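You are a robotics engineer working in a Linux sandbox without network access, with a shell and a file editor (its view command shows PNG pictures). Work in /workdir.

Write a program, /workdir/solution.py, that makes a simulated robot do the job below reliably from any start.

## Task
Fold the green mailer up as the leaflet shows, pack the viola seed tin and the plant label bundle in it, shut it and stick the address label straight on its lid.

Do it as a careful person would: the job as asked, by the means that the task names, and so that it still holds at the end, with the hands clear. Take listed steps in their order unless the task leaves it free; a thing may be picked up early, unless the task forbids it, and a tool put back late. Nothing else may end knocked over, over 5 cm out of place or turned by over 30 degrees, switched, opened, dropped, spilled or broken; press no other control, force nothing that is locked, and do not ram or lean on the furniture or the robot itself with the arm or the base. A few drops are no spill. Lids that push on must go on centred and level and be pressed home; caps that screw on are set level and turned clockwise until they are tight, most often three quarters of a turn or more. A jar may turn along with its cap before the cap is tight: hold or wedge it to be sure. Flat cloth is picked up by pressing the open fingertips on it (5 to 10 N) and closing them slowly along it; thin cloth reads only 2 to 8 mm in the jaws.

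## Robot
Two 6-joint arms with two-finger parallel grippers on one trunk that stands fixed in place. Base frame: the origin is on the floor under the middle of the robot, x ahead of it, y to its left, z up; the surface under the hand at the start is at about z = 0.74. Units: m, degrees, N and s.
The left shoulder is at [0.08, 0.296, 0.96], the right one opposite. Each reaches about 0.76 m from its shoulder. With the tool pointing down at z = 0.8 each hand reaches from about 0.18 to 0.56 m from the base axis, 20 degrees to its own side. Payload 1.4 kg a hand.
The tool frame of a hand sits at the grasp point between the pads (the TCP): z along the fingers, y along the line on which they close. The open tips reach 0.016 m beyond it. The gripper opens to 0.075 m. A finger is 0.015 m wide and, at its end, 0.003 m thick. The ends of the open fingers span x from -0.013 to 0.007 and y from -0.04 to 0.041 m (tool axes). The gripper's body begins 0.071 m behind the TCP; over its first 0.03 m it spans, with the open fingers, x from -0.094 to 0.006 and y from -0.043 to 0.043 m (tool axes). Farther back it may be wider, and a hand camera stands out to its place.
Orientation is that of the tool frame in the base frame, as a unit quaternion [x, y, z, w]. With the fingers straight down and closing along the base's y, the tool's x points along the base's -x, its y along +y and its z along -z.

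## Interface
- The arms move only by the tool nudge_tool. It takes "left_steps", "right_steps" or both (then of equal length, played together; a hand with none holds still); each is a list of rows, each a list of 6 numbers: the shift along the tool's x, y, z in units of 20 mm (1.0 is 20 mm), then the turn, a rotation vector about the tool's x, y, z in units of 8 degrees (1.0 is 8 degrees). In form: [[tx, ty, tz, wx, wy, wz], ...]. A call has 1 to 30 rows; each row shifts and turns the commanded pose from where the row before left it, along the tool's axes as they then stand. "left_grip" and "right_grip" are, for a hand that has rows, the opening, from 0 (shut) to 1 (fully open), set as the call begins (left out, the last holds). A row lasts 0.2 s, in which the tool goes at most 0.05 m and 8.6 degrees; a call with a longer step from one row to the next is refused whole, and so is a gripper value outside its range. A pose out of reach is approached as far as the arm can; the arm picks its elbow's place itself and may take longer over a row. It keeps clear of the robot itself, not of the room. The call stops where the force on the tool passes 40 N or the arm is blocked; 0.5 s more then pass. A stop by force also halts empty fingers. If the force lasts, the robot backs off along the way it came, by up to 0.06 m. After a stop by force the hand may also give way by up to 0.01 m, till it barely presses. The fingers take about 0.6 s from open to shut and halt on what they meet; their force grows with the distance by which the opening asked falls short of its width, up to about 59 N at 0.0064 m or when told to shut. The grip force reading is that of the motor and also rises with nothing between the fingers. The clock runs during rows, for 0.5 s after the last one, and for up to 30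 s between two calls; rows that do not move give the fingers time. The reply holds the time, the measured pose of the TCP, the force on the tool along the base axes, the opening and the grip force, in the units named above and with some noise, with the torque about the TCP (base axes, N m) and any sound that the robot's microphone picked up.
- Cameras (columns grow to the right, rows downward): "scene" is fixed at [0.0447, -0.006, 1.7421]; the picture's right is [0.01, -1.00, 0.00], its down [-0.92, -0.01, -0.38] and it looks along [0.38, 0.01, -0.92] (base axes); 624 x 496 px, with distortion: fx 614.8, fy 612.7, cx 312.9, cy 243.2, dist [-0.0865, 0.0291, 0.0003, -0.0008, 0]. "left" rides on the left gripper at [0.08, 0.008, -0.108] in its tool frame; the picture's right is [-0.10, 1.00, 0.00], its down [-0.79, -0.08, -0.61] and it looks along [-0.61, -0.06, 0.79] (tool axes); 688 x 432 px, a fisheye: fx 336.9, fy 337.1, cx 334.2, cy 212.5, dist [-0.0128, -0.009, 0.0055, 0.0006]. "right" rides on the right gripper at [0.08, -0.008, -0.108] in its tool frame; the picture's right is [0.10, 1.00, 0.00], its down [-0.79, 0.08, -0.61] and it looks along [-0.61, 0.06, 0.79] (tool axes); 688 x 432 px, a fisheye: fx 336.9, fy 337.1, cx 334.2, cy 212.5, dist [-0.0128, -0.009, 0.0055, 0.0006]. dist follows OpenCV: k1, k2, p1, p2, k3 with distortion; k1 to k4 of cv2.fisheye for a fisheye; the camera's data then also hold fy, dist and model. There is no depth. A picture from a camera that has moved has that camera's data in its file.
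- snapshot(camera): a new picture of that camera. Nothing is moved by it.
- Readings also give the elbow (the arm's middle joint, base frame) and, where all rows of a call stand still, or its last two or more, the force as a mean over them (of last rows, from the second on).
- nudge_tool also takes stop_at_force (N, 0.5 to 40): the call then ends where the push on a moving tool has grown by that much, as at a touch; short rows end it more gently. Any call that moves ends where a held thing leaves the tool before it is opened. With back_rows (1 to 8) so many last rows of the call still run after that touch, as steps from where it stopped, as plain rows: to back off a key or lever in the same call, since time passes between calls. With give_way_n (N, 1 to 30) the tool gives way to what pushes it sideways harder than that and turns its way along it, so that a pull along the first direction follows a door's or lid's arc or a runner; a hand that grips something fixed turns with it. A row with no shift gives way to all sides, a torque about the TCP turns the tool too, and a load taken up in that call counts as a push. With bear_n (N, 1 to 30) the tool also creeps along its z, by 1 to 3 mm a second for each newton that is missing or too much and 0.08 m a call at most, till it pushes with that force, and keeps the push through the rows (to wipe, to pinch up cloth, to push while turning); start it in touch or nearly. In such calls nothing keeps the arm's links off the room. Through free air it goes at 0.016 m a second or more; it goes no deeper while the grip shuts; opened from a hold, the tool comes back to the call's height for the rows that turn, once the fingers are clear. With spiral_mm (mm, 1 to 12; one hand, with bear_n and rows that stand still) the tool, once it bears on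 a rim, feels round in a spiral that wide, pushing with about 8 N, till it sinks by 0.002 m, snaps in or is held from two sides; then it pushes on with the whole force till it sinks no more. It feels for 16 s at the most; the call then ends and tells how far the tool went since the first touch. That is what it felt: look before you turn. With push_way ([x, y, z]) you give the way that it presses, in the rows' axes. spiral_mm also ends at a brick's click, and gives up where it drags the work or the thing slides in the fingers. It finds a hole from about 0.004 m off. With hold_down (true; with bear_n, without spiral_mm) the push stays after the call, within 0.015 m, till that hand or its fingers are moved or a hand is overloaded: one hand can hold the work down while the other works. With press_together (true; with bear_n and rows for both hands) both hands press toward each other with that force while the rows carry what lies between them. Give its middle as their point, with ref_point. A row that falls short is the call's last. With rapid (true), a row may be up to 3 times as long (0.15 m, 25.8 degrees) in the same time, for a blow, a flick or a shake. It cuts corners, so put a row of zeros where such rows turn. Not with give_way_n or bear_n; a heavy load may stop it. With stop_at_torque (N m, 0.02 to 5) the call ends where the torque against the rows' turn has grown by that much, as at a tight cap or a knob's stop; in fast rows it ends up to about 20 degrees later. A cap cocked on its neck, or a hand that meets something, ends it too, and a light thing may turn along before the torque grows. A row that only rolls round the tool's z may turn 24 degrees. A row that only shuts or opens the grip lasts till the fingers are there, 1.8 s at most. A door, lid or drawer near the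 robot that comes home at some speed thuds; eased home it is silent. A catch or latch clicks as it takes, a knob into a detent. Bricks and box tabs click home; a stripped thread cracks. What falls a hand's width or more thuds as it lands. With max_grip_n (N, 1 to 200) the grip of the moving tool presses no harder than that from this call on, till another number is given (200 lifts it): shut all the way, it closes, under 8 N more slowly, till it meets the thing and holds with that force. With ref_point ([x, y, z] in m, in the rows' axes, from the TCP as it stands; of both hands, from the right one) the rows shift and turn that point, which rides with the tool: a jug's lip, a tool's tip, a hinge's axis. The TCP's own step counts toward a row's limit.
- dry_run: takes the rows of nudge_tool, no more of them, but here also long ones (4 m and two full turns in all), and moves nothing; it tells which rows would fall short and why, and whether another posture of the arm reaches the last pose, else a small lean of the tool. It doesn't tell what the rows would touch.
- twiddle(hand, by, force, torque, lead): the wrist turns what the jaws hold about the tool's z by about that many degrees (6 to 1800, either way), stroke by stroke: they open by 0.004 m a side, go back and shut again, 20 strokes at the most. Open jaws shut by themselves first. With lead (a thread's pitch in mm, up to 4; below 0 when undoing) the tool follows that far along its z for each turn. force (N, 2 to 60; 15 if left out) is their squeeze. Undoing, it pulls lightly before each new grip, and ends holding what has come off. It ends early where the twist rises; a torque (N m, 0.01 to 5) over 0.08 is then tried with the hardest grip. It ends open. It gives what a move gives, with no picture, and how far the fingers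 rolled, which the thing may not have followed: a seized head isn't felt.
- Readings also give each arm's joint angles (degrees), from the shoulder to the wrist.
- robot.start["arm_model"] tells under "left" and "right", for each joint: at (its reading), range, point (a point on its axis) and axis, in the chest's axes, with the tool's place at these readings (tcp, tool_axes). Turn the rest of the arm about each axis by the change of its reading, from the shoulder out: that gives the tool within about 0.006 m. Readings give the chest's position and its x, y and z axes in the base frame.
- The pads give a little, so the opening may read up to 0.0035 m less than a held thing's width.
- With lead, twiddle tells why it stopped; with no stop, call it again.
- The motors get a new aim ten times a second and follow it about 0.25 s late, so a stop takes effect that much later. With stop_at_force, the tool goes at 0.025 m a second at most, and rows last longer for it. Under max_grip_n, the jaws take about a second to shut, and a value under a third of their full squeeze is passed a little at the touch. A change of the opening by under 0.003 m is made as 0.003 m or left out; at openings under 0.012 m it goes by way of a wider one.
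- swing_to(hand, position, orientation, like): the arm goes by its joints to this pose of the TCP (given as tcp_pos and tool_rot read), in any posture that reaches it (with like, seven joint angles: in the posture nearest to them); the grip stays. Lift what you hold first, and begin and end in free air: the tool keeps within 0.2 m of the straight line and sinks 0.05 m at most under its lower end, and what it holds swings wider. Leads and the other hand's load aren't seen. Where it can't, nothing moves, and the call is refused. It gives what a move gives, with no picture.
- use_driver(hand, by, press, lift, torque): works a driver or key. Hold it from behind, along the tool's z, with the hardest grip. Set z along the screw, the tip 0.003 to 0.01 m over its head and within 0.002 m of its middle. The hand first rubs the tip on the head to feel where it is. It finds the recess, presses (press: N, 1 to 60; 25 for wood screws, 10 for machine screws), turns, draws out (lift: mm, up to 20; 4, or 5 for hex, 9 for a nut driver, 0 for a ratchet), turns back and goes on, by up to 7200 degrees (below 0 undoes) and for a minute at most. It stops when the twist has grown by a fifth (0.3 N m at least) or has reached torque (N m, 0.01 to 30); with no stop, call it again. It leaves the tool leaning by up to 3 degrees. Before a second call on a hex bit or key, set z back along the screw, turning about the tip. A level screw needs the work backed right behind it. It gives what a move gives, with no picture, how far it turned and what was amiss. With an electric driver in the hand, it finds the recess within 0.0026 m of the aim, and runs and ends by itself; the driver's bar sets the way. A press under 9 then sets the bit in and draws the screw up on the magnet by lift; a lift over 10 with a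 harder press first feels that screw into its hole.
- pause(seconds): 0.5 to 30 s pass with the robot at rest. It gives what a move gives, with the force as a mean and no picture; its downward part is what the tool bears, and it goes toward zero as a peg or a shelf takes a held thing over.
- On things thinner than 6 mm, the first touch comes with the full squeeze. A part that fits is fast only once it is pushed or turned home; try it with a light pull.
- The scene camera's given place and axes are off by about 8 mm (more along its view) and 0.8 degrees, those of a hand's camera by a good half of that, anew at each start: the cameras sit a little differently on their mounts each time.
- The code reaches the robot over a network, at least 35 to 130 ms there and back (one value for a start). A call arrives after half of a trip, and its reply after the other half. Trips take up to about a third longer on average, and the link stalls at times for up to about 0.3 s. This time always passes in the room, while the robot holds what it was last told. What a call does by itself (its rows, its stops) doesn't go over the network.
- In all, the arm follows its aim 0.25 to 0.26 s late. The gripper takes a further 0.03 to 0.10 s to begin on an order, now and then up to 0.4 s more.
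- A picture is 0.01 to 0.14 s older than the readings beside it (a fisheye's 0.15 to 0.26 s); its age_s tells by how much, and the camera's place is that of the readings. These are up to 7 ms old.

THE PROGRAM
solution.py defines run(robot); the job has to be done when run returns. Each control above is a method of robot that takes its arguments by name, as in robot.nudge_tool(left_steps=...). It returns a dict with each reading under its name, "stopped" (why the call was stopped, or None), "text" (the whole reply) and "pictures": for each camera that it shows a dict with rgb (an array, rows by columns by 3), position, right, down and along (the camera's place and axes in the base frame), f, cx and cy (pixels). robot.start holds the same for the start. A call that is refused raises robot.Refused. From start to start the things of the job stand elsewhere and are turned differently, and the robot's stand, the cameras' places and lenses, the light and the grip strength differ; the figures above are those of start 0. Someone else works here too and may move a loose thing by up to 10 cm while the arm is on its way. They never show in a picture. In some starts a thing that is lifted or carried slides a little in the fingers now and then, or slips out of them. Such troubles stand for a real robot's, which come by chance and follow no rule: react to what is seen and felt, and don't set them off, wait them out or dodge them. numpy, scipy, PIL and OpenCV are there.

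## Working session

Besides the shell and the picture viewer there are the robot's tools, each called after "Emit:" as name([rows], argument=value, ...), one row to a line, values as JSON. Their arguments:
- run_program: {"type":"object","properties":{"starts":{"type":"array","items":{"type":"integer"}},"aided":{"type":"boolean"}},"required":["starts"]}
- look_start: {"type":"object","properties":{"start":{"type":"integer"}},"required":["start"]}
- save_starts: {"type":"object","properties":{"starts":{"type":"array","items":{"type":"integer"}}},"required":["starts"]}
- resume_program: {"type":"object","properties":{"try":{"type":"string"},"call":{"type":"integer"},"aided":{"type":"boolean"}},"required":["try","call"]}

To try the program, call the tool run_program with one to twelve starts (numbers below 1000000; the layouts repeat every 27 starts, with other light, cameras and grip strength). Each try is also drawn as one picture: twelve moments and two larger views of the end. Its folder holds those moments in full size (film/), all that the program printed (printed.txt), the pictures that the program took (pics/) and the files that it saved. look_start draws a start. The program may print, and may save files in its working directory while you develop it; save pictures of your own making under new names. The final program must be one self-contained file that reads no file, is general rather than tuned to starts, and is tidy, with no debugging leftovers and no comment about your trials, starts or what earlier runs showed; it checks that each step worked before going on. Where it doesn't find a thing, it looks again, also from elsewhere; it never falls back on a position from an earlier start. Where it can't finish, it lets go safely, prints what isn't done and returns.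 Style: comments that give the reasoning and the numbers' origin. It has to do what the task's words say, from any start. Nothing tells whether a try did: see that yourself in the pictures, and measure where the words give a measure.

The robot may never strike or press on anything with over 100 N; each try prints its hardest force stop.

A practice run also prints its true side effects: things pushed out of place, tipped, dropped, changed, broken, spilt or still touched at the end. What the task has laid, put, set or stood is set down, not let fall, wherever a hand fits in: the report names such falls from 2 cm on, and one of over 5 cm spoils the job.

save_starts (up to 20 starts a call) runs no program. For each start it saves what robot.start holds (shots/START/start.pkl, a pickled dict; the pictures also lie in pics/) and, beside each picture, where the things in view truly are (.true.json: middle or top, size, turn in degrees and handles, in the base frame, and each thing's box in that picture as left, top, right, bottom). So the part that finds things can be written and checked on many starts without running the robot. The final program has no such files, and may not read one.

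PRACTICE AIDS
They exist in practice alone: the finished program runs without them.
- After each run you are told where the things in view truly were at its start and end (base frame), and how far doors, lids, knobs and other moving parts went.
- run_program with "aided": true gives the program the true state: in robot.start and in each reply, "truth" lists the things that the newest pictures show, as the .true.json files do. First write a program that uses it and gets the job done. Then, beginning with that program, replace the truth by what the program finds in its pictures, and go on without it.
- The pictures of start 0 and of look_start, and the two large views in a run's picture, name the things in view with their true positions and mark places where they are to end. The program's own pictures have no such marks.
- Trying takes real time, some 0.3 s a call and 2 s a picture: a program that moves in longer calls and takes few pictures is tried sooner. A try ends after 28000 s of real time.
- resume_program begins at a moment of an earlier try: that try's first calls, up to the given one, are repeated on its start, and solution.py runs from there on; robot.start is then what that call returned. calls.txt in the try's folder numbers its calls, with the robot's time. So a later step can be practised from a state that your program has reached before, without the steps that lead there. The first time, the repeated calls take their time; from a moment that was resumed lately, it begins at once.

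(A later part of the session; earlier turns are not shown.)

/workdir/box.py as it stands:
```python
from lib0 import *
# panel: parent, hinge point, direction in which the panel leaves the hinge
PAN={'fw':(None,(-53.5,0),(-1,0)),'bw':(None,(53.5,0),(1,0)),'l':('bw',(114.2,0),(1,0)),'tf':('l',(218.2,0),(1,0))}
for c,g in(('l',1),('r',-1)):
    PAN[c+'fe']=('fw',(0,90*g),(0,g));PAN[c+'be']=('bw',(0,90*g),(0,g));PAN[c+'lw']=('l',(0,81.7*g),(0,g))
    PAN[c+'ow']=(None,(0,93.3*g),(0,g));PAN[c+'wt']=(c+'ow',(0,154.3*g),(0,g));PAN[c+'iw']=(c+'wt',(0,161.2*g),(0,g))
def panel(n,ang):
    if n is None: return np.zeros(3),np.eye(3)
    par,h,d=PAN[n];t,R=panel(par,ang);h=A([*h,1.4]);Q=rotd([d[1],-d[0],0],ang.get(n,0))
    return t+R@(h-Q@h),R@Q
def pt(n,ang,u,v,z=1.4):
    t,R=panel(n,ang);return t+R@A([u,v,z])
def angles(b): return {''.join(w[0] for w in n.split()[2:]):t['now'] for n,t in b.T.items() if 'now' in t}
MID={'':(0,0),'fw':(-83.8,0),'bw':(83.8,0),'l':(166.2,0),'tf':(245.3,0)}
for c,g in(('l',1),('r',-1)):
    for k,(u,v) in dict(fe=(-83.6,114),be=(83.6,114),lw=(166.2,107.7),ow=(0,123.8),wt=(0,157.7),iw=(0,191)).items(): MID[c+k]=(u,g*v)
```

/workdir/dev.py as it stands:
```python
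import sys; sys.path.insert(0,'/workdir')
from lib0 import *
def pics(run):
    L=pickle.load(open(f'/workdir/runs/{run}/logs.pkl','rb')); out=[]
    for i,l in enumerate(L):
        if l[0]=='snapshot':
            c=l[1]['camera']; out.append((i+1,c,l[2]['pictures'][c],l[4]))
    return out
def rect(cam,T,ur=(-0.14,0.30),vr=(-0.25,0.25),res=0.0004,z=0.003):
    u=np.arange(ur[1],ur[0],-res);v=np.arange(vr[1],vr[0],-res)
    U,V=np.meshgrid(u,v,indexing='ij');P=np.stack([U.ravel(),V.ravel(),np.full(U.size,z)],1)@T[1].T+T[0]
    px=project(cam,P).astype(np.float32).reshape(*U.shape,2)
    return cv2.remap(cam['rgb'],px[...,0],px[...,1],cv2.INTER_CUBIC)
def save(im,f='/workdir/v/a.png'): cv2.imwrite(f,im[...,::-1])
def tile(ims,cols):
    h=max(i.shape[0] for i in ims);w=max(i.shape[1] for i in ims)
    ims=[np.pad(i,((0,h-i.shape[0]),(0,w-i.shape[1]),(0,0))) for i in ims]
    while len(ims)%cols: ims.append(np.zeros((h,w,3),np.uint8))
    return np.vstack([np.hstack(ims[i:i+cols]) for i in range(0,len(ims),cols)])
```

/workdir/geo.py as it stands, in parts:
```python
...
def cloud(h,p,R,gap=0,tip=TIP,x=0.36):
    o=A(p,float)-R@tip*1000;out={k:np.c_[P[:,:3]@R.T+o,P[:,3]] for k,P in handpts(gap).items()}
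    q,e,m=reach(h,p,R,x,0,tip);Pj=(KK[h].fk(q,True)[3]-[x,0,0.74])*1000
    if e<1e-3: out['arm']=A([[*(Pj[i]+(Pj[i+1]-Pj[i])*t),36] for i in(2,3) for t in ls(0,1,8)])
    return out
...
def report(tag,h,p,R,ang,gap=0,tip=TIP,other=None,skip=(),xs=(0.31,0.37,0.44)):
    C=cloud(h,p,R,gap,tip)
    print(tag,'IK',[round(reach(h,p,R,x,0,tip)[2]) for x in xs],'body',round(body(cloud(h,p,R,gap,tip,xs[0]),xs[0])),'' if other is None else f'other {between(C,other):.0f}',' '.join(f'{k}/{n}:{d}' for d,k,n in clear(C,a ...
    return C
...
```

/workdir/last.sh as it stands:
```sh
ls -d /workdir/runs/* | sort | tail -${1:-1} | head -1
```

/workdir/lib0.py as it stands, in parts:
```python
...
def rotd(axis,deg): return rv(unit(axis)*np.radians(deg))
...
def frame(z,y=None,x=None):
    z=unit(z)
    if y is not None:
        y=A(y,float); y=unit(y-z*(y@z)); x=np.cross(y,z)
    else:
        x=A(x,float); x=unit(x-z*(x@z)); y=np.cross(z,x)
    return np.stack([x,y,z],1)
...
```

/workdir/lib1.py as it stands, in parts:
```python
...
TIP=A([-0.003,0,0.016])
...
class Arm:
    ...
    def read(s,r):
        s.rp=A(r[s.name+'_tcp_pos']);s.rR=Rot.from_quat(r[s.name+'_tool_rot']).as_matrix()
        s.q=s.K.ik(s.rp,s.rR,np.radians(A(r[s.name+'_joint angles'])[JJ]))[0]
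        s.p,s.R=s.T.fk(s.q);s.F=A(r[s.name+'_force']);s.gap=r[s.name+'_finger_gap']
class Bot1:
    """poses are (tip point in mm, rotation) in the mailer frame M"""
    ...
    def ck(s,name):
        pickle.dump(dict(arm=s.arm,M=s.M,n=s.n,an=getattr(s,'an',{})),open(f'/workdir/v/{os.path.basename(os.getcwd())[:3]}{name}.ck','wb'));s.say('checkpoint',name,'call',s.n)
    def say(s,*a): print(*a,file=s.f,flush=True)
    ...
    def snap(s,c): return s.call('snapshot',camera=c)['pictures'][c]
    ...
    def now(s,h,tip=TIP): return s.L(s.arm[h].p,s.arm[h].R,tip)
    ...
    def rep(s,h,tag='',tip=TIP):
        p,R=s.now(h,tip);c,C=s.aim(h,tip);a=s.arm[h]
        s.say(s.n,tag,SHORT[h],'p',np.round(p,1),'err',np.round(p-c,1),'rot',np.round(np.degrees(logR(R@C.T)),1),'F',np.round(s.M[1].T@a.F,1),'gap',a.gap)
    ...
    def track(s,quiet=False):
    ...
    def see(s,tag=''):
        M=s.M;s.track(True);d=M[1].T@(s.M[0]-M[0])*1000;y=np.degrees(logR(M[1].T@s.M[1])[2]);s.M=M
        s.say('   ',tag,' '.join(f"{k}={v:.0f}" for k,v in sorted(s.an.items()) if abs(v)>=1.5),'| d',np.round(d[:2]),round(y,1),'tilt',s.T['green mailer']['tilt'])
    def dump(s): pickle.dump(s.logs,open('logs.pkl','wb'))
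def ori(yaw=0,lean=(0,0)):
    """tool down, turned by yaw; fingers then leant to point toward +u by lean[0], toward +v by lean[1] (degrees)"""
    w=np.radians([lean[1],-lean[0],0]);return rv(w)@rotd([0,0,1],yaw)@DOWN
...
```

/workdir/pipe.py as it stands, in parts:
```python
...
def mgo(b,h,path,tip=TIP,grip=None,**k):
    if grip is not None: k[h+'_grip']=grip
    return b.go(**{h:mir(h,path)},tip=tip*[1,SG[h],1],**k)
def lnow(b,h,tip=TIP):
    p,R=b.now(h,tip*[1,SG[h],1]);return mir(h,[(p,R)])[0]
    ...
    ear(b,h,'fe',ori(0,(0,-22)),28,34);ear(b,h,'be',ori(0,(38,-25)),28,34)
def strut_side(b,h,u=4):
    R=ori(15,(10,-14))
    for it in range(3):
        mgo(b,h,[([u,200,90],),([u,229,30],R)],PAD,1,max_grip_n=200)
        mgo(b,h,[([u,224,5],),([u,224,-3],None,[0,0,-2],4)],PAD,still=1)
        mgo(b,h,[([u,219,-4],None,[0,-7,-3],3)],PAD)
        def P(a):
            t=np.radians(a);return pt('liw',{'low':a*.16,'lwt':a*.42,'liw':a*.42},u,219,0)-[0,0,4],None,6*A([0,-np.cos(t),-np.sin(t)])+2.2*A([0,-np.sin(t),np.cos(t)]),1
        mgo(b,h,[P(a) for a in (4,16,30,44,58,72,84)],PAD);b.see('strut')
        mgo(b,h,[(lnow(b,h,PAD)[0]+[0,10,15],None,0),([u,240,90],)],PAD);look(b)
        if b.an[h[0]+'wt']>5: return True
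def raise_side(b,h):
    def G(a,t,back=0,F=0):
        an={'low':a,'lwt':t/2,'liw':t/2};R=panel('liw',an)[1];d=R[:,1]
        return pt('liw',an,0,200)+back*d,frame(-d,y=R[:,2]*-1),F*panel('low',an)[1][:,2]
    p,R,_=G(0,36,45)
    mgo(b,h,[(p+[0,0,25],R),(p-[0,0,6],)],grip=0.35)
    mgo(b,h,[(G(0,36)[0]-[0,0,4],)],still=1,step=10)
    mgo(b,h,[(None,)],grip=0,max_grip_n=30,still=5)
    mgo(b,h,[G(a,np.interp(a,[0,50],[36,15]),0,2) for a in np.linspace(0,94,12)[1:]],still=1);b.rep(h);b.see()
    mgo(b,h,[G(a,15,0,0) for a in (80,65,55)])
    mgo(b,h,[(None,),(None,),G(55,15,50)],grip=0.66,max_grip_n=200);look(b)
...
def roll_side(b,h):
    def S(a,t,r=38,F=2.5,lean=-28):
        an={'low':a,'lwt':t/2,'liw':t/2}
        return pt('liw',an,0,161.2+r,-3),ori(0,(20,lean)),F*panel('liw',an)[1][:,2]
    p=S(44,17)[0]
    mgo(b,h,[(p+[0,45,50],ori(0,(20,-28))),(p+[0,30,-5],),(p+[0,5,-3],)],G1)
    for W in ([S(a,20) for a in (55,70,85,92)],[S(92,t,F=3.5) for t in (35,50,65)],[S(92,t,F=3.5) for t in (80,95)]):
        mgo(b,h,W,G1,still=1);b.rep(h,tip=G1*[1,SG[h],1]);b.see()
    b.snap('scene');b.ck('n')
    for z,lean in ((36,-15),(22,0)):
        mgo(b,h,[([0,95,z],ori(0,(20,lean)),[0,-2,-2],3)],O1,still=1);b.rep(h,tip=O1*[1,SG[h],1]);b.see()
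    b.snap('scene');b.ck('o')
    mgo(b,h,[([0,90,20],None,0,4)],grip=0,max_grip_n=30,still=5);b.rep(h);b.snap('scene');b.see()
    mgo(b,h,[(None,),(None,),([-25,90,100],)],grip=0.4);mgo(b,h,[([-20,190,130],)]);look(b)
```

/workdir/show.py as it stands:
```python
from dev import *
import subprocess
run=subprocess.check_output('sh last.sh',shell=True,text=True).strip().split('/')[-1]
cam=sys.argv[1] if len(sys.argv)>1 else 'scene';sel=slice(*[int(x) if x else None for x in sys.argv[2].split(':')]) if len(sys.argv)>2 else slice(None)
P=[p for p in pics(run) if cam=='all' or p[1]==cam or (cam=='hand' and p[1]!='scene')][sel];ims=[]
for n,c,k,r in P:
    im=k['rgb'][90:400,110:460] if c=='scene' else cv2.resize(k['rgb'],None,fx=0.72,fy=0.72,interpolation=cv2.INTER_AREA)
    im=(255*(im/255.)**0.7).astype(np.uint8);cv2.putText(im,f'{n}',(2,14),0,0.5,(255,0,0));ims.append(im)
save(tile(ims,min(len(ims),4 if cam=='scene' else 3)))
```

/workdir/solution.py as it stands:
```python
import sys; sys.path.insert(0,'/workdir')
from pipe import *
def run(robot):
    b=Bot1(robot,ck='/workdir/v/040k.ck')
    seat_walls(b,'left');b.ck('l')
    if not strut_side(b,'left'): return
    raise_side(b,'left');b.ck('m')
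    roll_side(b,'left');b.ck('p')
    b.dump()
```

```bash
cd /workdir; cat > g8.py <<'E'
from geo import *
PAD=A([0.005,0.0375,0.016])
an={'fw':90,'bw':92,'lfe':85,'lbe':85}
H=cloud('right',[10,-55,3],ori(0,(26,10)),50,x=0.39);xs=(0.36,0.39,0.42)
for lu,u in((10,4),(20,-8),(26,-10),(30,0)):
  for a in (0,84):
    an.update({'low':a*.16,'lwt':a*.42,'liw':a*.42})
    report(f'strut {lu} {u} {a}','left',pt('liw',an,u,219,0)-[0,0,0],ori(15,(lu,-14)),an,75,PAD,H,skip=('liw',),xs=xs)
for a,t in((0,36),(50,15),(94,15)):
  for lu in (0,20):
    an.update({'low':a,'lwt':t/2,'liw':t/2});R=panel('liw',an)[1];d=R[:,1];Rt=frame(-d,y=-R[:,2])@rotd([0,1,0],-lu)
    report(f'raise {a} {lu} {np.round(Rt[:,2],2)}','left',pt('liw',an,0,200),Rt,an,3,TIP,H,skip=('liw',),xs=xs)
G1=A([-0.003,-0.0265,0.016]);O1=A([-0.003,0.0248,0.016])
for lu in (20,28):
  for a,t in((44,17),(92,20),(92,60),(92,95)):
    an.update({'low':a,'lwt':t/2,'liw':t/2})
    report(f'roll {lu} {a} {t}','left',pt('liw',an,0,199,-3),ori(0,(lu,-28)),an,50,G1,H,skip=('liw',),xs=xs)
  an.update({'low':90,'lwt':80,'liw':80});report('down','left',[0,95,22],ori(0,(lu,0)),an,50,O1,H,skip=('liw',),xs=xs)
E
python g8.py
```

```text
strut 10 4 0 IK [52, 61, 64] body 135 other 174 
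strut 10 4 84 IK [56, 54, 50] body 139 other 118 finger/llw:-1 tip/llw:3
strut 20 -8 0 IK [37, 45, 53] body 103 other 173 
strut 20 -8 84 IK [47, 54, 61] body 104 other 117 
strut 26 -10 0 IK [30, 38, 45] body 90 other 173 
strut 26 -10 84 IK [40, 47, 54] body 90 other 117 
strut 30 0 0 IK [28, 36, 43] body 94 other 174 
strut 30 0 84 IK [38, 44, 51] body 94 other 118 
raise 0 0 [ 0.   -0.81 -0.59] IK [35, 34, 34] body 134 other 215 
raise 0 20 [ 0.34 -0.76 -0.55] IK [35, 35, 35] body 94 other 213 
raise 50 0 [ 0.   -0.42 -0.91] IK [49, 46, 42] body 138 other 173 
raise 50 20 [ 0.34 -0.4  -0.85] IK [40, 47, 55] body 94 other 172 
raise 94 0 [ 0.    0.33 -0.95] IK [11, 6, -7] body 144 other 23 wrist/tf:-9 finger/tf:-1 finger/l:0 body/tf:3 body/l:8 finger/llw:8
raise 94 20 [ 0.34  0.31 -0.89] IK [34, 33, 31] body 95 other 22 body/tf:1 finger/tf:7
roll 20 44 17 IK [38, 45, 53] body 98 other 186 
roll 20 92 20 IK [43, 50, 58] body 98 other 102 
roll 20 92 60 IK [43, 50, 58] body 98 other 79 
roll 20 92 95 IK [43, 50, 57] body 98 other 71 tip/lbe:-1 tip/low:-1 tip/lfe:1 body/tf:2 body/llw:3 body/l:6 finger/llw:6
down IK [59, 66, 65] body 94 other 42 finger/lfe:0 finger/low:0 tip/lbe:0 tip/lfe:0 tip/low:0 body/l:1 body/llw:1 finger/lbe:1 finger/lwt:1 body/tf:2 arm/tf:3
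roll 28 44 17 IK [29, 36, 44] body 87 other 186 
roll 28 92 20 IK [35, 42, 49] body 87 other 102 
roll 28 92 60 IK [36, 42, 49] body 87 other 78 
roll 28 92 95 IK [35, 42, 49] body 87 other 71 tip/lbe:-1 tip/low:-1 tip/lfe:1 body/tf:8
down IK [52, 57, 64] body 82 other 43 finger/lfe:0 finger/low:0 tip/lbe:0 tip/lfe:0 tip/low:0 finger/lwt:1 finger/lbe:4 body/l:8 body/llw:8
```

```bash
cd /workdir; python - <<'E'
s=open('pipe.py').read()
s=s.replace("""def strut_side(b,h,u=4):
    R=ori(15,(10,-14))""","""def strut_side(b,h,u=-6):
    R=ori(15,(22,-14))""")
s=s.replace("frame(-d,y=R[:,2]*-1),F*","frame(-d,y=R[:,2]*-1)@rotd([0,1,0],-22),F*")
s=s.replace("ori(0,(20,lean))","ori(0,(27,lean))").replace("ori(0,(20,-28))","ori(0,(27,-28))")
s=s.replace("if b.an[h[0]+'wt']>5: return True","if b.an[h[0]+'wt']+b.an[h[0]+'iw']>12: return True")
open('pipe.py','w').write(s)
E
cat > exp/e33.py <<'E'
import sys; sys.path.insert(0,'/workdir')
from pipe import *
def run(robot):
    b=Bot1(robot,ck='/workdir/v/041l.ck')
    if not strut_side(b,'left'): return
    raise_side(b,'left');b.ck('m')
    if b.an['low']<30: return
    roll_side(b,'left');b.ck('p')
    b.dump()
E
cp exp/e33.py solution.py
```

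```text
(no output)
```

Emit:
resume_program(try="041_start18", call=108, aided=true)

```text
start 18: the program ran to its end; ended at 284 s after 19 calls; force stops 0; side effects: sp box is still touched; picture: runs/042_start18/film.png
truly, at the start (base frame, m): green mailer middle [0.361, 0.026, 0.741], turned -80.0 degrees; viola seed tin middle [0.336, 0.333, 0.748], turned -84.0 degrees; green mailer inside top [0.365, 0.027, 0.743], turned -80.0 degrees; plant label bundle middle [0.573, 0.271, 0.748], turned 88.0 degrees; address label middle [0.583, -0.3, 0.815], turned -84.0 degrees; green mailer left inner wall middle [0.327, 0.214, 0.741], turned to 0.0 degrees (shut 90.0, open 0.0); green mailer left wall top middle [0.333, 0.182, 0.741], turned to 0.0 degrees (shut 90.0, open 0.0); green mailer left outer wall middle [0.339, 0.148, 0.741], turned to -0.0 degrees (shut 90.0, open 0.0); green mailer left front ear middle [0.259, 0.123, 0.741], turned to -0.0 degrees (shut 90.0, open 0.0); green mailer left back ear middle [0.422, 0.152, 0.741], turned to 0.0 degrees (shut 90.0, open 0.0); green mailer right front ear middle [0.3, -0.1, 0.741], turned to -0.0 degrees (shut 90.0, open 0.0); green mailer front wall middle [0.278, 0.011, 0.741], turned to 0.0 degrees (shut 90.0, open 0.0); green mailer right outer wall middle [0.383, -0.096, 0.741], turned to -0.0 degrees (shut 90.0, open 0.0); green mailer right wall top middle [0.389, -0.129, 0.741], turned to 0.0 degrees (shut 90.0, open 0.0); green mailer right inner wall middle [0.395, -0.162, 0.741], turned to 0.0 degrees (shut 90.0, open 0.0); green mailer left lid wing middle [0.506, 0.158, 0.741], turned to 0.0 degrees (shut 90.0, open 0.0)
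truly, at the end (base frame, m): green mailer middle [0.402, 0.009, 0.741], turned -89.0 degrees; viola seed tin middle [0.336, 0.333, 0.748], turned -84.0 degrees; green mailer inside top [0.406, 0.009, 0.743], turned -89.0 degrees; plant label bundle middle [0.573, 0.271, 0.748], turned 88.0 degrees; address label middle [0.583, -0.3, 0.815], turned -84.0 degrees; green mailer right outer wall middle [0.404, -0.115, 0.742], turned to 0.4 degrees (shut 90.0, open 0.0); green mailer front wall middle [0.347, 0.008, 0.772], turned to 87.4 degrees (shut 90.0, open 0.0); green mailer right front ear middle [0.344, -0.105, 0.77], turned to -13.1 degrees (shut 90.0, open 0.0); green mailer back wall middle [0.458, 0.01, 0.772], turned to 84.7 degrees (shut 90.0, open 0.0); green mailer right back ear middle [0.465, -0.103, 0.77], turned to -11.3 degrees (shut 90.0, open 0.0); green mailer right wall top middle [0.405, -0.149, 0.742], turned to 0.4 degrees (shut 90.0, open 0.0); green mailer left lid wing middle [0.458, 0.114, 0.854], turned to 4.6 degrees (shut 90.0, open 0.0); green mailer right lid wing middle [0.464, -0.094, 0.854], turned to -1.4 degrees (shut 90.0, open 0.0); green mailer lid middle [0.461, 0.01, 0.854], turned to 4.7 degrees (shut 90.0, open 0.0); green mailer right inner wall middle [0.406, -0.182, 0.742], turned to -0.0 degrees (shut 90.0, open 0.0); green mailer left front ear middle [0.369, 0.098, 0.772], turned to 88.9 degrees (shut 90.0, open 0.0)
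truly, parts that move: green mailer left inner wall turns from 90 (shut) to 0 (open) degrees: 0 at the start, -0.6 to 4 on the way, 3.7 at the end; green mailer left wall top turns from 90 (shut) to 0 (open) degrees: 0 at the start, -0.7 to 15 on the way, 10.2 at the end; green mailer left outer wall turns from 90 (shut) to 0 (open) degrees: -0 at the start, -0 to 0.8 on the way, -0 at the end; green mailer left front ear turns from 90 (shut) to 0 (open) degrees: -0 at the start, -0 to 88.9 on the way, 88.9 at the end; green mailer left back ear turns from 90 (shut) to 0 (open) degrees: 0 at the start, 0 to 77.6 on the way, 77.5 at the end; green mailer right front ear turns from 90 (shut) to 0 (open) degrees: -0 at the start, -13.2 to -0 on the way, -13.1 at the end; green mailer front wall turns from 90 (shut) to 0 (open) degrees: 0 at the start, 0 to 92.6 on the way, 87.4 at the end; green mailer right outer wall turns from 90 (shut) to 0 (open) degrees: -0 at the start, -0 to 0.4 on the way, 0.4 at the end
```

```bash
cd /workdir; cat $(sh last.sh)/log.txt | sed 's/rbe.*|/|/'
```

```text
    strut bw=85 fw=87 l=4 lbe=78 lfe=89 llw=5 | d [ 0. -0.] -0.1 tilt 0
   track [399.1   9.8   2.1] res 3.5 bw=85 fw=87 l=5 lbe~78 lfe~89 llw=5 rbe=-11 rfe=-13 rlw=-2
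    strut bw=85 fw=87 l=5 lbe=78 lfe=89 liw=4 llw=5 lwt=15 | d [ 0. -0.] -0.1 tilt 0
   track [399.3   9.9   2.1] res 3.6 bw=85 fw=87 l=5 lbe~78 lfe~89 liw=4 llw=5 lwt=15 rbe=-11 rfe=-13 rlw=-2
124  L p [  0.   62.5 103.2] err [  0.  -12.6  -2.5] rot [-2.2 -0.3 -0.2] F [-1.1  1.1  0. ] gap 0.0
     bw=85 fw=87 l=5 lbe=78 lfe=89 liw=4 llw=5 lwt=15 | d [ 2. -1.] -1.0 tilt 0
   track [401.9   8.9   1.1] res 3.6 bw=85 fw=87 l=5 lbe~78 lfe=89 liw~4 llw=5 lwt~15 rbe=-11 rfe=-13
checkpoint m call 127
```

```bash
cd /workdir; cat > exp/e34.py <<'E'
import sys; sys.path.insert(0,'/workdir')
from pipe import *
def run(robot):
    b=Bot1(robot,ck='/workdir/v/041l.ck');h='left'
    rs=np.random.RandomState(0)
    for lu,lv,yaw,mode in [(22,14,15,0),(22,14,15,0),(22,14,15,1),(22,14,15,1),(22,8,15,1),(22,8,15,1),(22,20,15,1),(22,14,0,1),(22,14,25,1),(10,14,15,1)]:
        u=-6+rs.uniform(-10,0);R=ori(yaw,(lu,-lv));o=[]
        mgo(b,h,[([u,229,30],R)],PAD,1)
        mgo(b,h,[([u,224,5],),([u,224,-3],None,[0,0,-2],4)],PAD,still=1);p=lnow(b,h,PAD)[0];o.append(p);z=-4
        if mode==0: mgo(b,h,[([u,219,-4],None,[0,-7,-3],3)],PAD)
        else: z=p[2];mgo(b,h,[([u,219,z],None,[0,-7,-1.5],3)],PAD,still=1)
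        o.append(lnow(b,h,PAD)[0])
        def P(a):
            t=np.radians(a);return pt('liw',{'low':a*.16,'lwt':a*.42,'liw':a*.42},u,219,0)+[0,0,z],None,6*A([0,-np.cos(t),-np.sin(t)])+min(1.5,a/8)*A([0,-np.sin(t),np.cos(t)]),1
        mgo(b,h,[P(a) for a in (2,6,10)],PAD,still=1);o.append(lnow(b,h,PAD)[0]);b.track(True)
        b.say(lu,lv,yaw,mode,*[np.round(x[1:],1) for x in o],[round(b.an[k],1) for k in('low','lwt','liw')])
        mgo(b,h,[(lnow(b,h,PAD)[0]+[0,0,3],None,0),([u,240,20],)],PAD)
        if b.an['lwt']+b.an['liw']>3:
            mgo(b,h,[([u,205,30],),([u,205,2],None,[0,0,-3],6),([u,205,30],None,0)],PAD)
        b.track(True);b.say('      after',[round(b.an[k],1) for k in('low','lwt','liw')])
    b.dump()
E
cp exp/e34.py solution.py
```

```text
(no output)
```

Emit:
resume_program(try="041_start18", call=108, aided=true)

```text
start 18: the program ran to its end; ended at 349 s after 59 calls; force stops 0; side effects: sp box is still touched; picture: runs/043_start18/film.png
truly, at the start (base frame, m): green mailer middle [0.361, 0.026, 0.741], turned -80.0 degrees; viola seed tin middle [0.336, 0.333, 0.748], turned -84.0 degrees; green mailer inside top [0.365, 0.027, 0.743], turned -80.0 degrees; plant label bundle middle [0.573, 0.271, 0.748], turned 88.0 degrees; address label middle [0.583, -0.3, 0.815], turned -84.0 degrees; green mailer left inner wall middle [0.327, 0.214, 0.741], turned to 0.0 degrees (shut 90.0, open 0.0); green mailer left wall top middle [0.333, 0.182, 0.741], turned to 0.0 degrees (shut 90.0, open 0.0); green mailer left outer wall middle [0.339, 0.148, 0.741], turned to -0.0 degrees (shut 90.0, open 0.0); green mailer left front ear middle [0.259, 0.123, 0.741], turned to -0.0 degrees (shut 90.0, open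 0.0); green mailer left back ear middle [0.422, 0.152, 0.741], turned to 0.0 degrees (shut 90.0, open 0.0); green mailer right front ear middle [0.3, -0.1, 0.741], turned to -0.0 degrees (shut 90.0, open 0.0); green mailer front wall middle [0.278, 0.011, 0.741], turned to 0.0 degrees (shut 90.0, open 0.0); green mailer right outer wall middle [0.383, -0.096, 0.741], turned to -0.0 degrees (shut 90.0, open 0.0); green mailer right wall top middle [0.389, -0.129, 0.741], turned to 0.0 degrees (shut 90.0, open 0.0); green mailer right inner wall middle [0.395, -0.162, 0.741], turned to 0.0 degrees (shut 90.0, open 0.0); green mailer left lid wing middle [0.506, 0.158, 0.741], turned to 0.0 degrees (shut 90.0, open 0.0)
truly, at the end (base frame, m): green mailer middle [0.401, 0.008, 0.741], turned -87.0 degrees; viola seed tin middle [0.336, 0.333, 0.748], turned -84.0 degrees; green mailer inside top [0.405, 0.009, 0.743], turned -87.0 degrees; plant label bundle middle [0.573, 0.271, 0.748], turned 88.0 degrees; address label middle [0.583, -0.3, 0.815], turned -84.0 degrees; green mailer left inner wall middle [0.392, 0.199, 0.742], turned to 0.0 degrees (shut 90.0, open 0.0); green mailer left wall top middle [0.393, 0.166, 0.742], turned to -0.0 degrees (shut 90.0, open 0.0); green mailer right outer wall middle [0.407, -0.115, 0.742], turned to 0.3 degrees (shut 90.0, open 0.0); green mailer front wall middle [0.346, 0.006, 0.772], turned to 87.3 degrees (shut 90.0, open 0.0); green mailer left outer wall middle [0.395, 0.132, 0.742], turned to -0.0 degrees (shut 90.0, open 0.0); green mailer right front ear middle [0.347, -0.107, 0.77], turned to -13.0 degrees (shut 90.0, open 0.0); green mailer back wall middle [0.458, 0.011, 0.772], turned to 84.6 degrees (shut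 90.0, open 0.0); green mailer right back ear middle [0.468, -0.101, 0.77], turned to -11.2 degrees (shut 90.0, open 0.0); green mailer left back ear middle [0.43, 0.105, 0.773], turned to 77.4 degrees (shut 90.0, open 0.0); green mailer left front ear middle [0.365, 0.097, 0.772], turned to 88.8 degrees (shut 90.0, open 0.0); green mailer right wall top middle [0.409, -0.149, 0.742], turned to 0.3 degrees (shut 90.0, open 0.0)
truly, parts that move: green mailer left inner wall turns from 90 (shut) to 0 (open) degrees: 0 at the start, 0 to 3.3 on the way, 0 at the end; green mailer left wall top turns from 90 (shut) to 0 (open) degrees: 0 at the start, -0.1 to 3.6 on the way, -0 at the end; green mailer left outer wall turns from 90 (shut) to 0 (open) degrees: -0 at the start, -0 to 2.6 on the way, -0 at the end; green mailer left front ear turns from 90 (shut) to 0 (open) degrees: -0 at the start, -0 to 88.9 on the way, 88.8 at the end; green mailer left back ear turns from 90 (shut) to 0 (open) degrees: 0 at the start, 0 to 77.5 on the way, 77.4 at the end; green mailer right front ear turns from 90 (shut) to 0 (open) degrees: -0 at the start, -13.2 to -0 on the way, -13 at the end; green mailer front wall turns from 90 (shut) to 0 (open) degrees: 0 at the start, 0 to 87.5 on the way, 87.3 at the end; green mailer right outer wall turns from 90 (shut) to 0 (open) degrees: -0 at the start, -0 to 0.4 on the way, 0.3 at the end
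```

```bash
cd /workdir; cat $(sh last.sh)/log.txt | sed 's/np.float64//g'
```

```text
22 14 15 0 [224.   -4.4] [215.3  -4.1] [214.7   7.4] [2.1, 2.9, 2.7]
      after [-0.0, -0.0, 0.0]
22 14 15 0 [223.9  -4.6] [215.1  -3.6] [214.7   8.3] [2.0, 3.3, 3.1]
      after [-0.0, -0.0, 0.0]
22 14 15 1 [225.   -4.4] [215.4  -3.9] [214.9   7.3] [2.0, 2.9, 2.7]
      after [-0.0, -0.0, 0.0]
22 14 15 1 [224.4  -4.4] [215.2  -4.2] [214.7   7.3] [2.0, 2.8, 2.6]
      after [-0.0, -0.0, 0.0]
22 8 15 1 [223.4  -4.6] [215.1  -3.9] [214.6   8.5] [2.4, 3.1, 2.9]
      after [-0.0, -0.0, 0.0]
22 8 15 1 [224.5  -4.6] [215.   -4.1] [214.6   7.5] [2.6, 2.6, 2.4]
      after [-0.0, -0.0, 0.0]
22 20 15 1 [224.6  -4.2] [221.9  -3.8] [189.6  16.8] [-0.0, -0.0, 0.0]
      after [-0.0, -0.0, 0.0]
22 14 0 1 [225.1  -4.5] [214.3  -4.2] [214.1   7.7] [2.4, 2.7, 2.5]
      after [-0.0, -0.0, 0.0]
22 14 25 1 [224.7  -4.3] [215.8  -3.6] [215.3   8.4] [2.2, 3.1, 2.9]
      after [-0.0, -0.0, 0.0]
10 14 15 1 [223.3  -4.7] [215.3  -4.2] [214.7   9.1] [2.3, 3.6, 3.3]
      after [-0.0, -0.0, 0.0]
```

```bash
cd /workdir; python - <<'E'
s=open('pipe.py').read()
s=s.replace("""        mgo(b,h,[([u,219,-4],None,[0,-7,-3],3)],PAD)
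        def P(a):
            t=np.radians(a);return pt('liw',{'low':a*.16""","""        z=lnow(b,h,PAD)[0][2]
        for F in (7,9,11):
            mgo(b,h,[([u,219,z],None,[0,-F,-1],3)],PAD,still=1);b.rep(h,'edge',PAD*[1,SG[h],1])
            if lnow(b,h,PAD)[0][1]<219: break
        def P(a):
            t=np.radians(a);return pt('liw',{'low':a*.16""")
s=s.replace("""    p,R,_=G(0,36,45)
    mgo(b,h,[(p+[0,0,25],R),(p-[0,0,6],)],grip=0.35)
    mgo(b,h,[(G(0,36)[0]-[0,0,4],)],still=1,step=10)
""","""    R=G(0,36)[1];low=TIP+[0,0.019*np.sign(-R[2,1]),0]
    mgo(b,h,[([-8,245,30],R),([-8,235,2],),([0,203,1],None,None,3)],low,grip=0.5);b.rep(h,'under',low*[1,SG[h],1]);b.see()
    mgo(b,h,[(G(0,36)[0],None,None,3)],still=1)
""")
open('pipe.py','w').write(s)
E
cp exp/e33.py solution.py
```

```text
(no output)
```

Emit:
resume_program(try="041_start18", call=108, aided=true)

```text
start 18: the program ran to its end; ended at 293 s after 26 calls; force stops 0; side effects: sp box is still touched; picture: runs/044_start18/film.png
truly, at the start (base frame, m): green mailer middle [0.361, 0.026, 0.741], turned -80.0 degrees; viola seed tin middle [0.336, 0.333, 0.748], turned -84.0 degrees; green mailer inside top [0.365, 0.027, 0.743], turned -80.0 degrees; plant label bundle middle [0.573, 0.271, 0.748], turned 88.0 degrees; address label middle [0.583, -0.3, 0.815], turned -84.0 degrees; green mailer left inner wall middle [0.327, 0.214, 0.741], turned to 0.0 degrees (shut 90.0, open 0.0); green mailer left wall top middle [0.333, 0.182, 0.741], turned to 0.0 degrees (shut 90.0, open 0.0); green mailer left outer wall middle [0.339, 0.148, 0.741], turned to -0.0 degrees (shut 90.0, open 0.0); green mailer left front ear middle [0.259, 0.123, 0.741], turned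 to -0.0 degrees (shut 90.0, open 0.0); green mailer left back ear middle [0.422, 0.152, 0.741], turned to 0.0 degrees (shut 90.0, open 0.0); green mailer right front ear middle [0.3, -0.1, 0.741], turned to -0.0 degrees (shut 90.0, open 0.0); green mailer front wall middle [0.278, 0.011, 0.741], turned to 0.0 degrees (shut 90.0, open 0.0); green mailer right outer wall middle [0.383, -0.096, 0.741], turned to -0.0 degrees (shut 90.0, open 0.0); green mailer right wall top middle [0.389, -0.129, 0.741], turned to 0.0 degrees (shut 90.0, open 0.0); green mailer right inner wall middle [0.395, -0.162, 0.741], turned to 0.0 degrees (shut 90.0, open 0.0); green mailer left lid wing middle [0.506, 0.158, 0.741], turned to 0.0 degrees (shut 90.0, open 0.0)
truly, at the end (base frame, m): green mailer middle [0.401, 0.01, 0.741], turned -88.0 degrees; viola seed tin middle [0.336, 0.333, 0.748], turned -84.0 degrees; green mailer inside top [0.405, 0.01, 0.743], turned -88.0 degrees; plant label bundle middle [0.573, 0.271, 0.748], turned 88.0 degrees; address label middle [0.583, -0.3, 0.815], turned -84.0 degrees; green mailer right outer wall middle [0.405, -0.114, 0.742], turned to 0.6 degrees (shut 90.0, open 0.0); green mailer front wall middle [0.346, 0.008, 0.772], turned to 87.3 degrees (shut 90.0, open 0.0); green mailer right front ear middle [0.344, -0.105, 0.77], turned to -13.1 degrees (shut 90.0, open 0.0); green mailer back wall middle [0.459, 0.012, 0.772], turned to 81.0 degrees (shut 90.0, open 0.0); green mailer right back ear middle [0.467, -0.101, 0.769], turned to -11.3 degrees (shut 90.0, open 0.0); green mailer right wall top middle [0.406, -0.148, 0.742], turned to 0.4 degrees (shut 90.0, open 0.0); green mailer left wall top middle [0.397, 0.142, 0.792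], turned to 37.3 degrees (shut 90.0, open 0.0); green mailer left inner wall middle [0.397, 0.117, 0.813], turned to 56.8 degrees (shut 90.0, open 0.0); green mailer right lid wing middle [0.472, -0.092, 0.854], turned to -1.4 degrees (shut 90.0, open 0.0); green mailer lid middle [0.468, 0.012, 0.854], turned to 4.7 degrees (shut 90.0, open 0.0); green mailer left lid wing middle [0.463, 0.116, 0.854], turned to 4.6 degrees (shut 90.0, open 0.0)
truly, parts that move: green mailer left inner wall turns from 90 (shut) to 0 (open) degrees: 0 at the start, 0 to 110.5 on the way, 56.8 at the end; green mailer left wall top turns from 90 (shut) to 0 (open) degrees: 0 at the start, 0 to 69.5 on the way, 37.3 at the end; green mailer left outer wall turns from 90 (shut) to 0 (open) degrees: -0 at the start, -0 to 90.4 on the way, 50.9 at the end; green mailer left front ear turns from 90 (shut) to 0 (open) degrees: -0 at the start, -0 to 90 on the way, 88.9 at the end; green mailer left back ear turns from 90 (shut) to 0 (open) degrees: 0 at the start, 0 to 93.3 on the way, 89.9 at the end; green mailer right front ear turns from 90 (shut) to 0 (open) degrees: -0 at the start, -13.2 to -0 on the way, -13.1 at the end; green mailer front wall turns from 90 (shut) to 0 (open) degrees: 0 at the start, 0 to 87.5 on the way, 87.3 at the end; green mailer right outer wall turns from 90 (shut) to 0 (open) degrees: -0 at the start, -0 to 1.2 on the way, 0.6 at the end
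```

```bash
cd /workdir; cat $(sh last.sh)/log.txt | sed 's/rbe.*|/|/'; python show.py scene -4:
```

```text
111 edge L p [ -9.6 215.1  -3.7] err [-3.6 -3.9  0.6] rot [-0.5  0.6  0.1] F [-3.   8.4  6.3] gap 0.0751
    strut bw=85 fw=87 l=5 lbe=78 lfe=89 llw=5 lwt=13 | d [ 0. -0.] -0.1 tilt 0
   track [399.1   9.8   2.1] res 3.5 bw=85 fw=87 l=5 lbe~78 lfe~89 liw=6 llw=5 lwt=13 rbe=-11 rfe=-13 rlw=-2
115 under L p [ -1.9 206.8  -1. ] err [-1.9  3.8 -2. ] rot [-0.1  0.9  0.9] F [ 0.9  1.2 -0.5] gap 0.0381
     bw=85 fw=87 l=5 lbe=78 lfe=89 liw=6 llw=5 lwt=13 | d [0. 0.] 0.1 tilt 0
118  L p [ -2.2  74.6 103.9] err [-2.2 -0.4 -1.8] rot [0.1 0.3 0. ] F [-2.2  2.9 -1.5] gap 0.0024
     bw=81 fw=87 l=5 lbe=90 lfe=90 liw=5 llw=5 low=90 lwt=14 | d [ 1. -1.] -0.7 tilt 1
   track [400.7  10.    1.7] res 3.6 bw=81 fw=87 l=5 lbe~90 lfe~90 liw=6 llw=5 low~43 lwt=12 rbe=-11 rfe=-13 rlw=-2
checkpoint m call 121
123  L p [ -2.6  72.7 105.2] err [-2.6 -6.9 -0.8] rot [-0.9  0.2 -0.9] F [-1.7  1.3 -0.1] gap 0.0493
     bw=79 fw=87 l=5 lbe=89 lfe=89 liw=11 llw=5 low=88 lwt=21 | d [ 0. -0.] -0.1 tilt 0
124  L p [-2.7 50.3 84.6] err [-2.7 -3.7 -2.3] rot [-0.3  0.2 -1.1] F [-0.1 -0.3  2.6] gap 0.0493
     bw=79 fw=87 l=5 lbe=90 lfe=90 liw=22 llw=5 low=90 lwt=42 | d [ 0. -0.] -0.0 tilt 0
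125  L p [-1.6 49.4 58.8] err [-1.6  1.7 -7.8] rot [ 0.2  0.4 -0.2] F [-0.5 -0.3  3. ] gap 0.0496
     bw=80 fw=87 l=4 lbe=90 lfe=90 liw=48 llw=5 low=90 lwt=54 | d [ 0. -0.] -0.0 tilt 0
checkpoint n call 126
127  L p [ 1.7 90.9 35.8] err [ 1.7 -4.1 -0.2] rot [-0.8 -0.3 -0.2] F [-1.4  3.1  3.2] gap 0.0496
     bw=80 fw=87 l=5 lbe=92 lfe=90 liw=56 llw=5 low=90 lwt=57 | d [ 0. -0.] -0.0 tilt 0
128  L p [ 1.3 90.5 22.1] err [ 1.3 -4.5  0.1] rot [-0.5 -0.1 -0.4] F [-0.9  1.5  3. ] gap 0.0496
     bw=80 fw=87 l=5 lbe=93 lfe=90 liw=67 llw=5 low=90 lwt=68 | d [0. 0.] 0.1 tilt 0
checkpoint o call 129
130  L p [ 3.6 88.3 20.5] err [ 3.6 -1.7  0.5] rot [-0.6 -0.8  0.1] F [ 3.3 -1.8  0.5] gap 0.0088
     bw=81 fw=87 l=5 lbe=90 lfe=90 liw=110 llw=5 low=90 lwt=70 | d [ 0. -0.] 0.1 tilt 0
   track [401.   10.    1.8] res 3.6 bw=81 fw=87 l=5 lbe~90 lfe~90 liw=57 llw=5 low~51 lwt=37 rbe=-11 rfe=-13
checkpoint p call 134
```

```bash
cd /workdir; cat > exp/e35.py <<'E'
import sys; sys.path.insert(0,'/workdir')
from pipe import *
def run(robot):
    b=Bot1(robot,ck='/workdir/v/044o.ck');h='left'
    def st(t): b.rep(h,t);b.track(True);b.say('     ',[round(b.an[k],1) for k in('low','lwt','liw','bw','fw')],b.arm[h].gap,b.r['left_grip_force'])
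    mgo(b,h,[([0,90,30],None,0,4)],grip=0.3,max_grip_n=30,still=2);st('22')
    mgo(b,h,[([0,90,30],None,0,1)],grip=0.17,max_grip_n=30,still=2);st('13')
    mgo(b,h,[(None,)],grip=0,max_grip_n=12,still=5);st('shut')
    for F in (8,14,20,26):
        mgo(b,h,[([0,90,28],None,[0,0,-F],3)],still=2);st(F)
    b.snap('left');b.snap('scene')
    mgo(b,h,[(lnow(b,h)[0],None,0,4)]);st('off')
    mgo(b,h,[(None,)],grip=0.4,still=3);st('open')
    b.dump()
E
cp exp/e35.py solution.py
```

```text
(no output)
```

Emit:
resume_program(try="044_start18", call=129, aided=true)

```text
start 18: the program ran to its end; ended at 302 s after 11 calls; force stops 0; side effects: sp box is still touched; sp box left inner is still touched; picture: runs/045_start18/film.png
truly, at the start (base frame, m): green mailer middle [0.361, 0.026, 0.741], turned -80.0 degrees; viola seed tin middle [0.336, 0.333, 0.748], turned -84.0 degrees; green mailer inside top [0.365, 0.027, 0.743], turned -80.0 degrees; plant label bundle middle [0.573, 0.271, 0.748], turned 88.0 degrees; address label middle [0.583, -0.3, 0.815], turned -84.0 degrees; green mailer left inner wall middle [0.327, 0.214, 0.741], turned to 0.0 degrees (shut 90.0, open 0.0); green mailer left wall top middle [0.333, 0.182, 0.741], turned to 0.0 degrees (shut 90.0, open 0.0); green mailer left outer wall middle [0.339, 0.148, 0.741], turned to -0.0 degrees (shut 90.0, open 0.0); green mailer left front ear middle [0.259, 0.123, 0.741], turned to -0.0 degrees (shut 90.0, open 0.0); green mailer left back ear middle [0.422, 0.152, 0.741], turned to 0.0 degrees (shut 90.0, open 0.0); green mailer right front ear middle [0.3, -0.1, 0.741], turned to -0.0 degrees (shut 90.0, open 0.0); green mailer front wall middle [0.278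, 0.011, 0.741], turned to 0.0 degrees (shut 90.0, open 0.0); green mailer right outer wall middle [0.383, -0.096, 0.741], turned to -0.0 degrees (shut 90.0, open 0.0); green mailer right wall top middle [0.389, -0.129, 0.741], turned to 0.0 degrees (shut 90.0, open 0.0); green mailer right inner wall middle [0.395, -0.162, 0.741], turned to 0.0 degrees (shut 90.0, open 0.0); green mailer left lid wing middle [0.506, 0.158, 0.741], turned to 0.0 degrees (shut 90.0, open 0.0)
truly, at the end (base frame, m): green mailer middle [0.401, 0.01, 0.741], turned -88.0 degrees; viola seed tin middle [0.336, 0.333, 0.748], turned -84.0 degrees; green mailer inside top [0.405, 0.01, 0.743], turned -88.0 degrees; plant label bundle middle [0.573, 0.271, 0.748], turned 88.0 degrees; address label middle [0.583, -0.3, 0.815], turned -84.0 degrees; green mailer left outer wall middle [0.398, 0.104, 0.772], turned to 89.2 degrees (shut 90.0, open 0.0); green mailer left inner wall middle [0.399, 0.091, 0.777], turned to 105.0 degrees (shut 90.0, open 0.0); green mailer left front ear middle [0.367, 0.099, 0.772], turned to 89.4 degrees (shut 90.0, open 0.0); green mailer left wall top middle [0.398, 0.101, 0.804], turned to 61.3 degrees (shut 90.0, open 0.0); green mailer left back ear middle [0.433, 0.101, 0.774], turned to 89.3 degrees (shut 90.0, open 0.0); green mailer right outer wall middle [0.405, -0.114, 0.742], turned to 0.6 degrees (shut 90.0, open 0.0); green mailer front wall middle [0.346, 0.008, 0.772], turned to 87.3 degrees (shut 90.0, open 0.0); green mailer right front ear middle [0.345, -0.105, 0.77], turned to -13.1 degrees (shut 90.0, open 0.0); green mailer back wall middle [0.459, 0.012, 0.772], turned to 81.7 degrees (shut 90.0, open 0.0); green mailer right back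 ear middle [0.467, -0.101, 0.77], turned to -11.3 degrees (shut 90.0, open 0.0); green mailer right wall top middle [0.406, -0.148, 0.742], turned to 0.4 degrees (shut 90.0, open 0.0)
truly, parts that move: green mailer left inner wall turns from 90 (shut) to 0 (open) degrees: 0 at the start, 0 to 112 on the way, 105 at the end; green mailer left wall top turns from 90 (shut) to 0 (open) degrees: 0 at the start, 0 to 70.1 on the way, 61.3 at the end; green mailer left outer wall turns from 90 (shut) to 0 (open) degrees: -0 at the start, -0 to 90.4 on the way, 89.2 at the end; green mailer left front ear turns from 90 (shut) to 0 (open) degrees: -0 at the start, -0 to 90 on the way, 89.4 at the end; green mailer left back ear turns from 90 (shut) to 0 (open) degrees: 0 at the start, 0 to 93.3 on the way, 89.3 at the end; green mailer right front ear turns from 90 (shut) to 0 (open) degrees: -0 at the start, -13.2 to -0 on the way, -13.1 at the end; green mailer front wall turns from 90 (shut) to 0 (open) degrees: 0 at the start, 0 to 87.5 on the way, 87.3 at the end; green mailer right outer wall turns from 90 (shut) to 0 (open) degrees: -0 at the start, -0 to 1.2 on the way, 0.6 at the end
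```

```bash
cd /workdir; cat $(sh last.sh)/log.txt | sed 's/np.float64//g'
```

```text
130 22 L p [ 2.7 83.2 29.3] err [ 2.7 -6.8 -0.7] rot [-1.4 -0.4 -0.3] F [ 1.3 -0.4 -1.2] gap 0.0224
      [88.7, 68.4, 91.0, 80.6, 87.3] 0.0224 2.3
131 13 L p [ 2.6 87.6 29. ] err [ 2.6 -2.4 -1. ] rot [-0.6 -0.3 -0.1] F [ 1.1 -0.4 -0.7] gap 0.0119
      [89.6, 70.1, 105.2, 80.8, 87.3] 0.0119 2.9
132 shut L p [ 2.5 89.  28.9] err [ 2.7 -1.2 -1.1] rot [-0.5 -0.3 -0.1] F [ 1.  -1.6  0.8] gap 0.0085
      [90.0, 68.2, 111.8, 81.4, 87.3] 0.0085 35.8
133 8 L p [ 1.2 89.1 27.1] err [ 1.2 -0.9 -0.9] rot [-0.5 -0.1 -0.2] F [ 0.9 -0.4 15.3] gap 0.0085
      [90.0, 68.0, 112.0, 81.5, 87.3] 0.0085 36.2
134 14 L p [ 0.2 89.2 26.3] err [ 0.2 -0.8 -1.7] rot [-0.4  0.1 -0.2] F [-2.5  0.2 23. ] gap 0.0085
      [90.0, 68.0, 112.0, 81.6, 87.3] 0.0085 35.7
135 20 L p [-4.  92.6 20.1] err [-4.   2.6 -7.9] rot [ 0.2  0.9 -0.2] F [-3.6  1.4 27.7] gap 0.0085
      [90.0, 68.0, 112.0, 81.6, 87.3] 0.0085 36.0
136 26 L p [-5.4 93.2 19.2] err [-5.4  3.2 -8.8] rot [ 0.1  0.9 -0.4] F [-3.4  1.3 36.6] gap 0.0085
      [90.0, 68.2, 111.8, 81.6, 87.3] 0.0085 36.4
139 off L p [ 2.3 89.  27.9] err [ 7.6 -4.2  8.7] rot [-0.9 -1.2 -0.1] F [-0.8 -0.6 12. ] gap 0.0088
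      [90.0, 68.1, 111.8, 81.6, 87.3] 0.0088 36.2
140 open L p [ 0.7 89.7 22.6] err [ 6.  -3.6  3.4] rot [-1.1 -1.3 -0.1] F [-0.1 -0.2  1.8] gap 0.0296
      [89.2, 61.3, 105.0, 81.7, 87.3] 0.0296 0.2
```

```bash
cd /workdir; cat > exp/e36.py <<'E'
import sys; sys.path.insert(0,'/workdir')
from pipe import *
def run(robot):
    b=Bot1(robot,ck='/workdir/v/044n.ck');h='left'
    def st(t): b.track(True);b.say(t,np.round(b.now(h)[0]),[round(b.an[k],1) for k in('low','lwt','liw','bw','fw')],b.arm[h].gap,b.r['left_grip_force'])
    def O(g): return A([-0.003,g/2000,0.016])
    mgo(b,h,[([0,94,46],ori(0,(27,-20)),[0,-1,-3],3)],O(36),grip=36/75,still=1);st('36')
    mgo(b,h,[([0,94,50],ori(0,(27,-12)),[0,-1,-3],3)],O(24),grip=24/75,still=1);st('24')
    for z in (40,28): mgo(b,h,[([0,94,z],ori(0,(27,-4)),[0,-1,-3],3)],O(24),still=1);st('24 down')
    mgo(b,h,[([0,94.5,50],ori(0,(27,0)),0,3)],O(24),still=1);st('up')
    mgo(b,h,[([0,94.5,50],None,0,2)],O(14),grip=14/75,still=1);st('14')
    for z in (40,28,15): mgo(b,h,[([0,94.5,z],None,[0,0,-3],3)],O(14),still=1);st('14 down')
    mgo(b,h,[(None,)],grip=11/75,still=3);st('11')
    mgo(b,h,[(None,)],grip=0,still=3,max_grip_n=20);st('shut')
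    b.snap('left');b.snap('scene')
    mgo(b,h,[(None,None,0)],grip=0.6,still=3);st('open')
    b.dump()
E
cp exp/e36.py solution.py
```

```text
(no output)
```

Emit:
resume_program(try="044_start18", call=126, aided=true)

```text
start 18: the program ran to its end; ended at 303 s after 14 calls; force stops 0; side effects: sp box left inner is still touched; picture: runs/046_start18/film.png
truly, at the start (base frame, m): green mailer middle [0.361, 0.026, 0.741], turned -80.0 degrees; viola seed tin middle [0.336, 0.333, 0.748], turned -84.0 degrees; green mailer inside top [0.365, 0.027, 0.743], turned -80.0 degrees; plant label bundle middle [0.573, 0.271, 0.748], turned 88.0 degrees; address label middle [0.583, -0.3, 0.815], turned -84.0 degrees; green mailer left inner wall middle [0.327, 0.214, 0.741], turned to 0.0 degrees (shut 90.0, open 0.0); green mailer left wall top middle [0.333, 0.182, 0.741], turned to 0.0 degrees (shut 90.0, open 0.0); green mailer left outer wall middle [0.339, 0.148, 0.741], turned to -0.0 degrees (shut 90.0, open 0.0); green mailer left front ear middle [0.259, 0.123, 0.741], turned to -0.0 degrees (shut 90.0, open 0.0); green mailer left back ear middle [0.422, 0.152, 0.741], turned to 0.0 degrees (shut 90.0, open 0.0); green mailer right front ear middle [0.3, -0.1, 0.741], turned to -0.0 degrees (shut 90.0, open 0.0); green mailer front wall middle [0.278, 0.011, 0.741], turned to 0.0 degrees (shut 90.0, open 0.0); green mailer right outer wall middle [0.383, -0.096, 0.741], turned to -0.0 degrees (shut 90.0, open 0.0); green mailer right wall top middle [0.389, -0.129, 0.741], turned to 0.0 degrees (shut 90.0, open 0.0); green mailer right inner wall middle [0.395, -0.162, 0.741], turned to 0.0 degrees (shut 90.0, open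 0.0); green mailer left lid wing middle [0.506, 0.158, 0.741], turned to 0.0 degrees (shut 90.0, open 0.0)
truly, at the end (base frame, m): green mailer middle [0.391, 0.015, 0.741], turned -86.0 degrees; viola seed tin middle [0.336, 0.333, 0.748], turned -84.0 degrees; green mailer inside top [0.395, 0.016, 0.743], turned -86.0 degrees; plant label bundle middle [0.573, 0.271, 0.748], turned 88.0 degrees; address label middle [0.583, -0.3, 0.815], turned -84.0 degrees; green mailer left outer wall middle [0.386, 0.109, 0.772], turned to 88.3 degrees (shut 90.0, open 0.0); green mailer left inner wall middle [0.387, 0.091, 0.779], turned to 94.6 degrees (shut 90.0, open 0.0); green mailer left front ear middle [0.354, 0.103, 0.772], turned to 89.3 degrees (shut 90.0, open 0.0); green mailer left wall top middle [0.386, 0.107, 0.804], turned to 59.7 degrees (shut 90.0, open 0.0); green mailer left back ear middle [0.42, 0.108, 0.774], turned to 89.1 degrees (shut 90.0, open 0.0); green mailer right outer wall middle [0.399, -0.108, 0.742], turned to 0.1 degrees (shut 90.0, open 0.0); green mailer right back ear middle [0.46, -0.094, 0.77], turned to -9.1 degrees (shut 90.0, open 0.0); green mailer back wall middle [0.449, 0.019, 0.772], turned to 81.5 degrees (shut 90.0, open 0.0); green mailer right front ear middle [0.338, -0.101, 0.77], turned to -13.1 degrees (shut 90.0, open 0.0); green mailer front wall middle [0.336, 0.012, 0.772], turned to 86.5 degrees (shut 90.0, open 0.0); green mailer right wall top middle [0.401, -0.142, 0.742], turned to 0.4 degrees (shut 90.0, open 0.0)
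truly, parts that move: green mailer left inner wall turns from 90 (shut) to 0 (open) degrees: 0 at the start, 0 to 110.9 on the way, 94.6 at the end; green mailer left wall top turns from 90 (shut) to 0 (open) degrees: 0 at the start, 0 to 74.2 on the way, 59.7 at the end; green mailer left outer wall turns from 90 (shut) to 0 (open) degrees: -0 at the start, -0 to 90.4 on the way, 88.3 at the end; green mailer left front ear turns from 90 (shut) to 0 (open) degrees: -0 at the start, -0 to 89.9 on the way, 89.3 at the end; green mailer left back ear turns from 90 (shut) to 0 (open) degrees: 0 at the start, 0 to 92.9 on the way, 89.1 at the end; green mailer right front ear turns from 90 (shut) to 0 (open) degrees: -0 at the start, -13.2 to -0 on the way, -13.1 at the end; green mailer front wall turns from 90 (shut) to 0 (open) degrees: 0 at the start, 0 to 87.5 on the way, 86.5 at the end; green mailer right outer wall turns from 90 (shut) to 0 (open) degrees: -0 at the start, -0 to 5.5 on the way, 0.1 at the end
```

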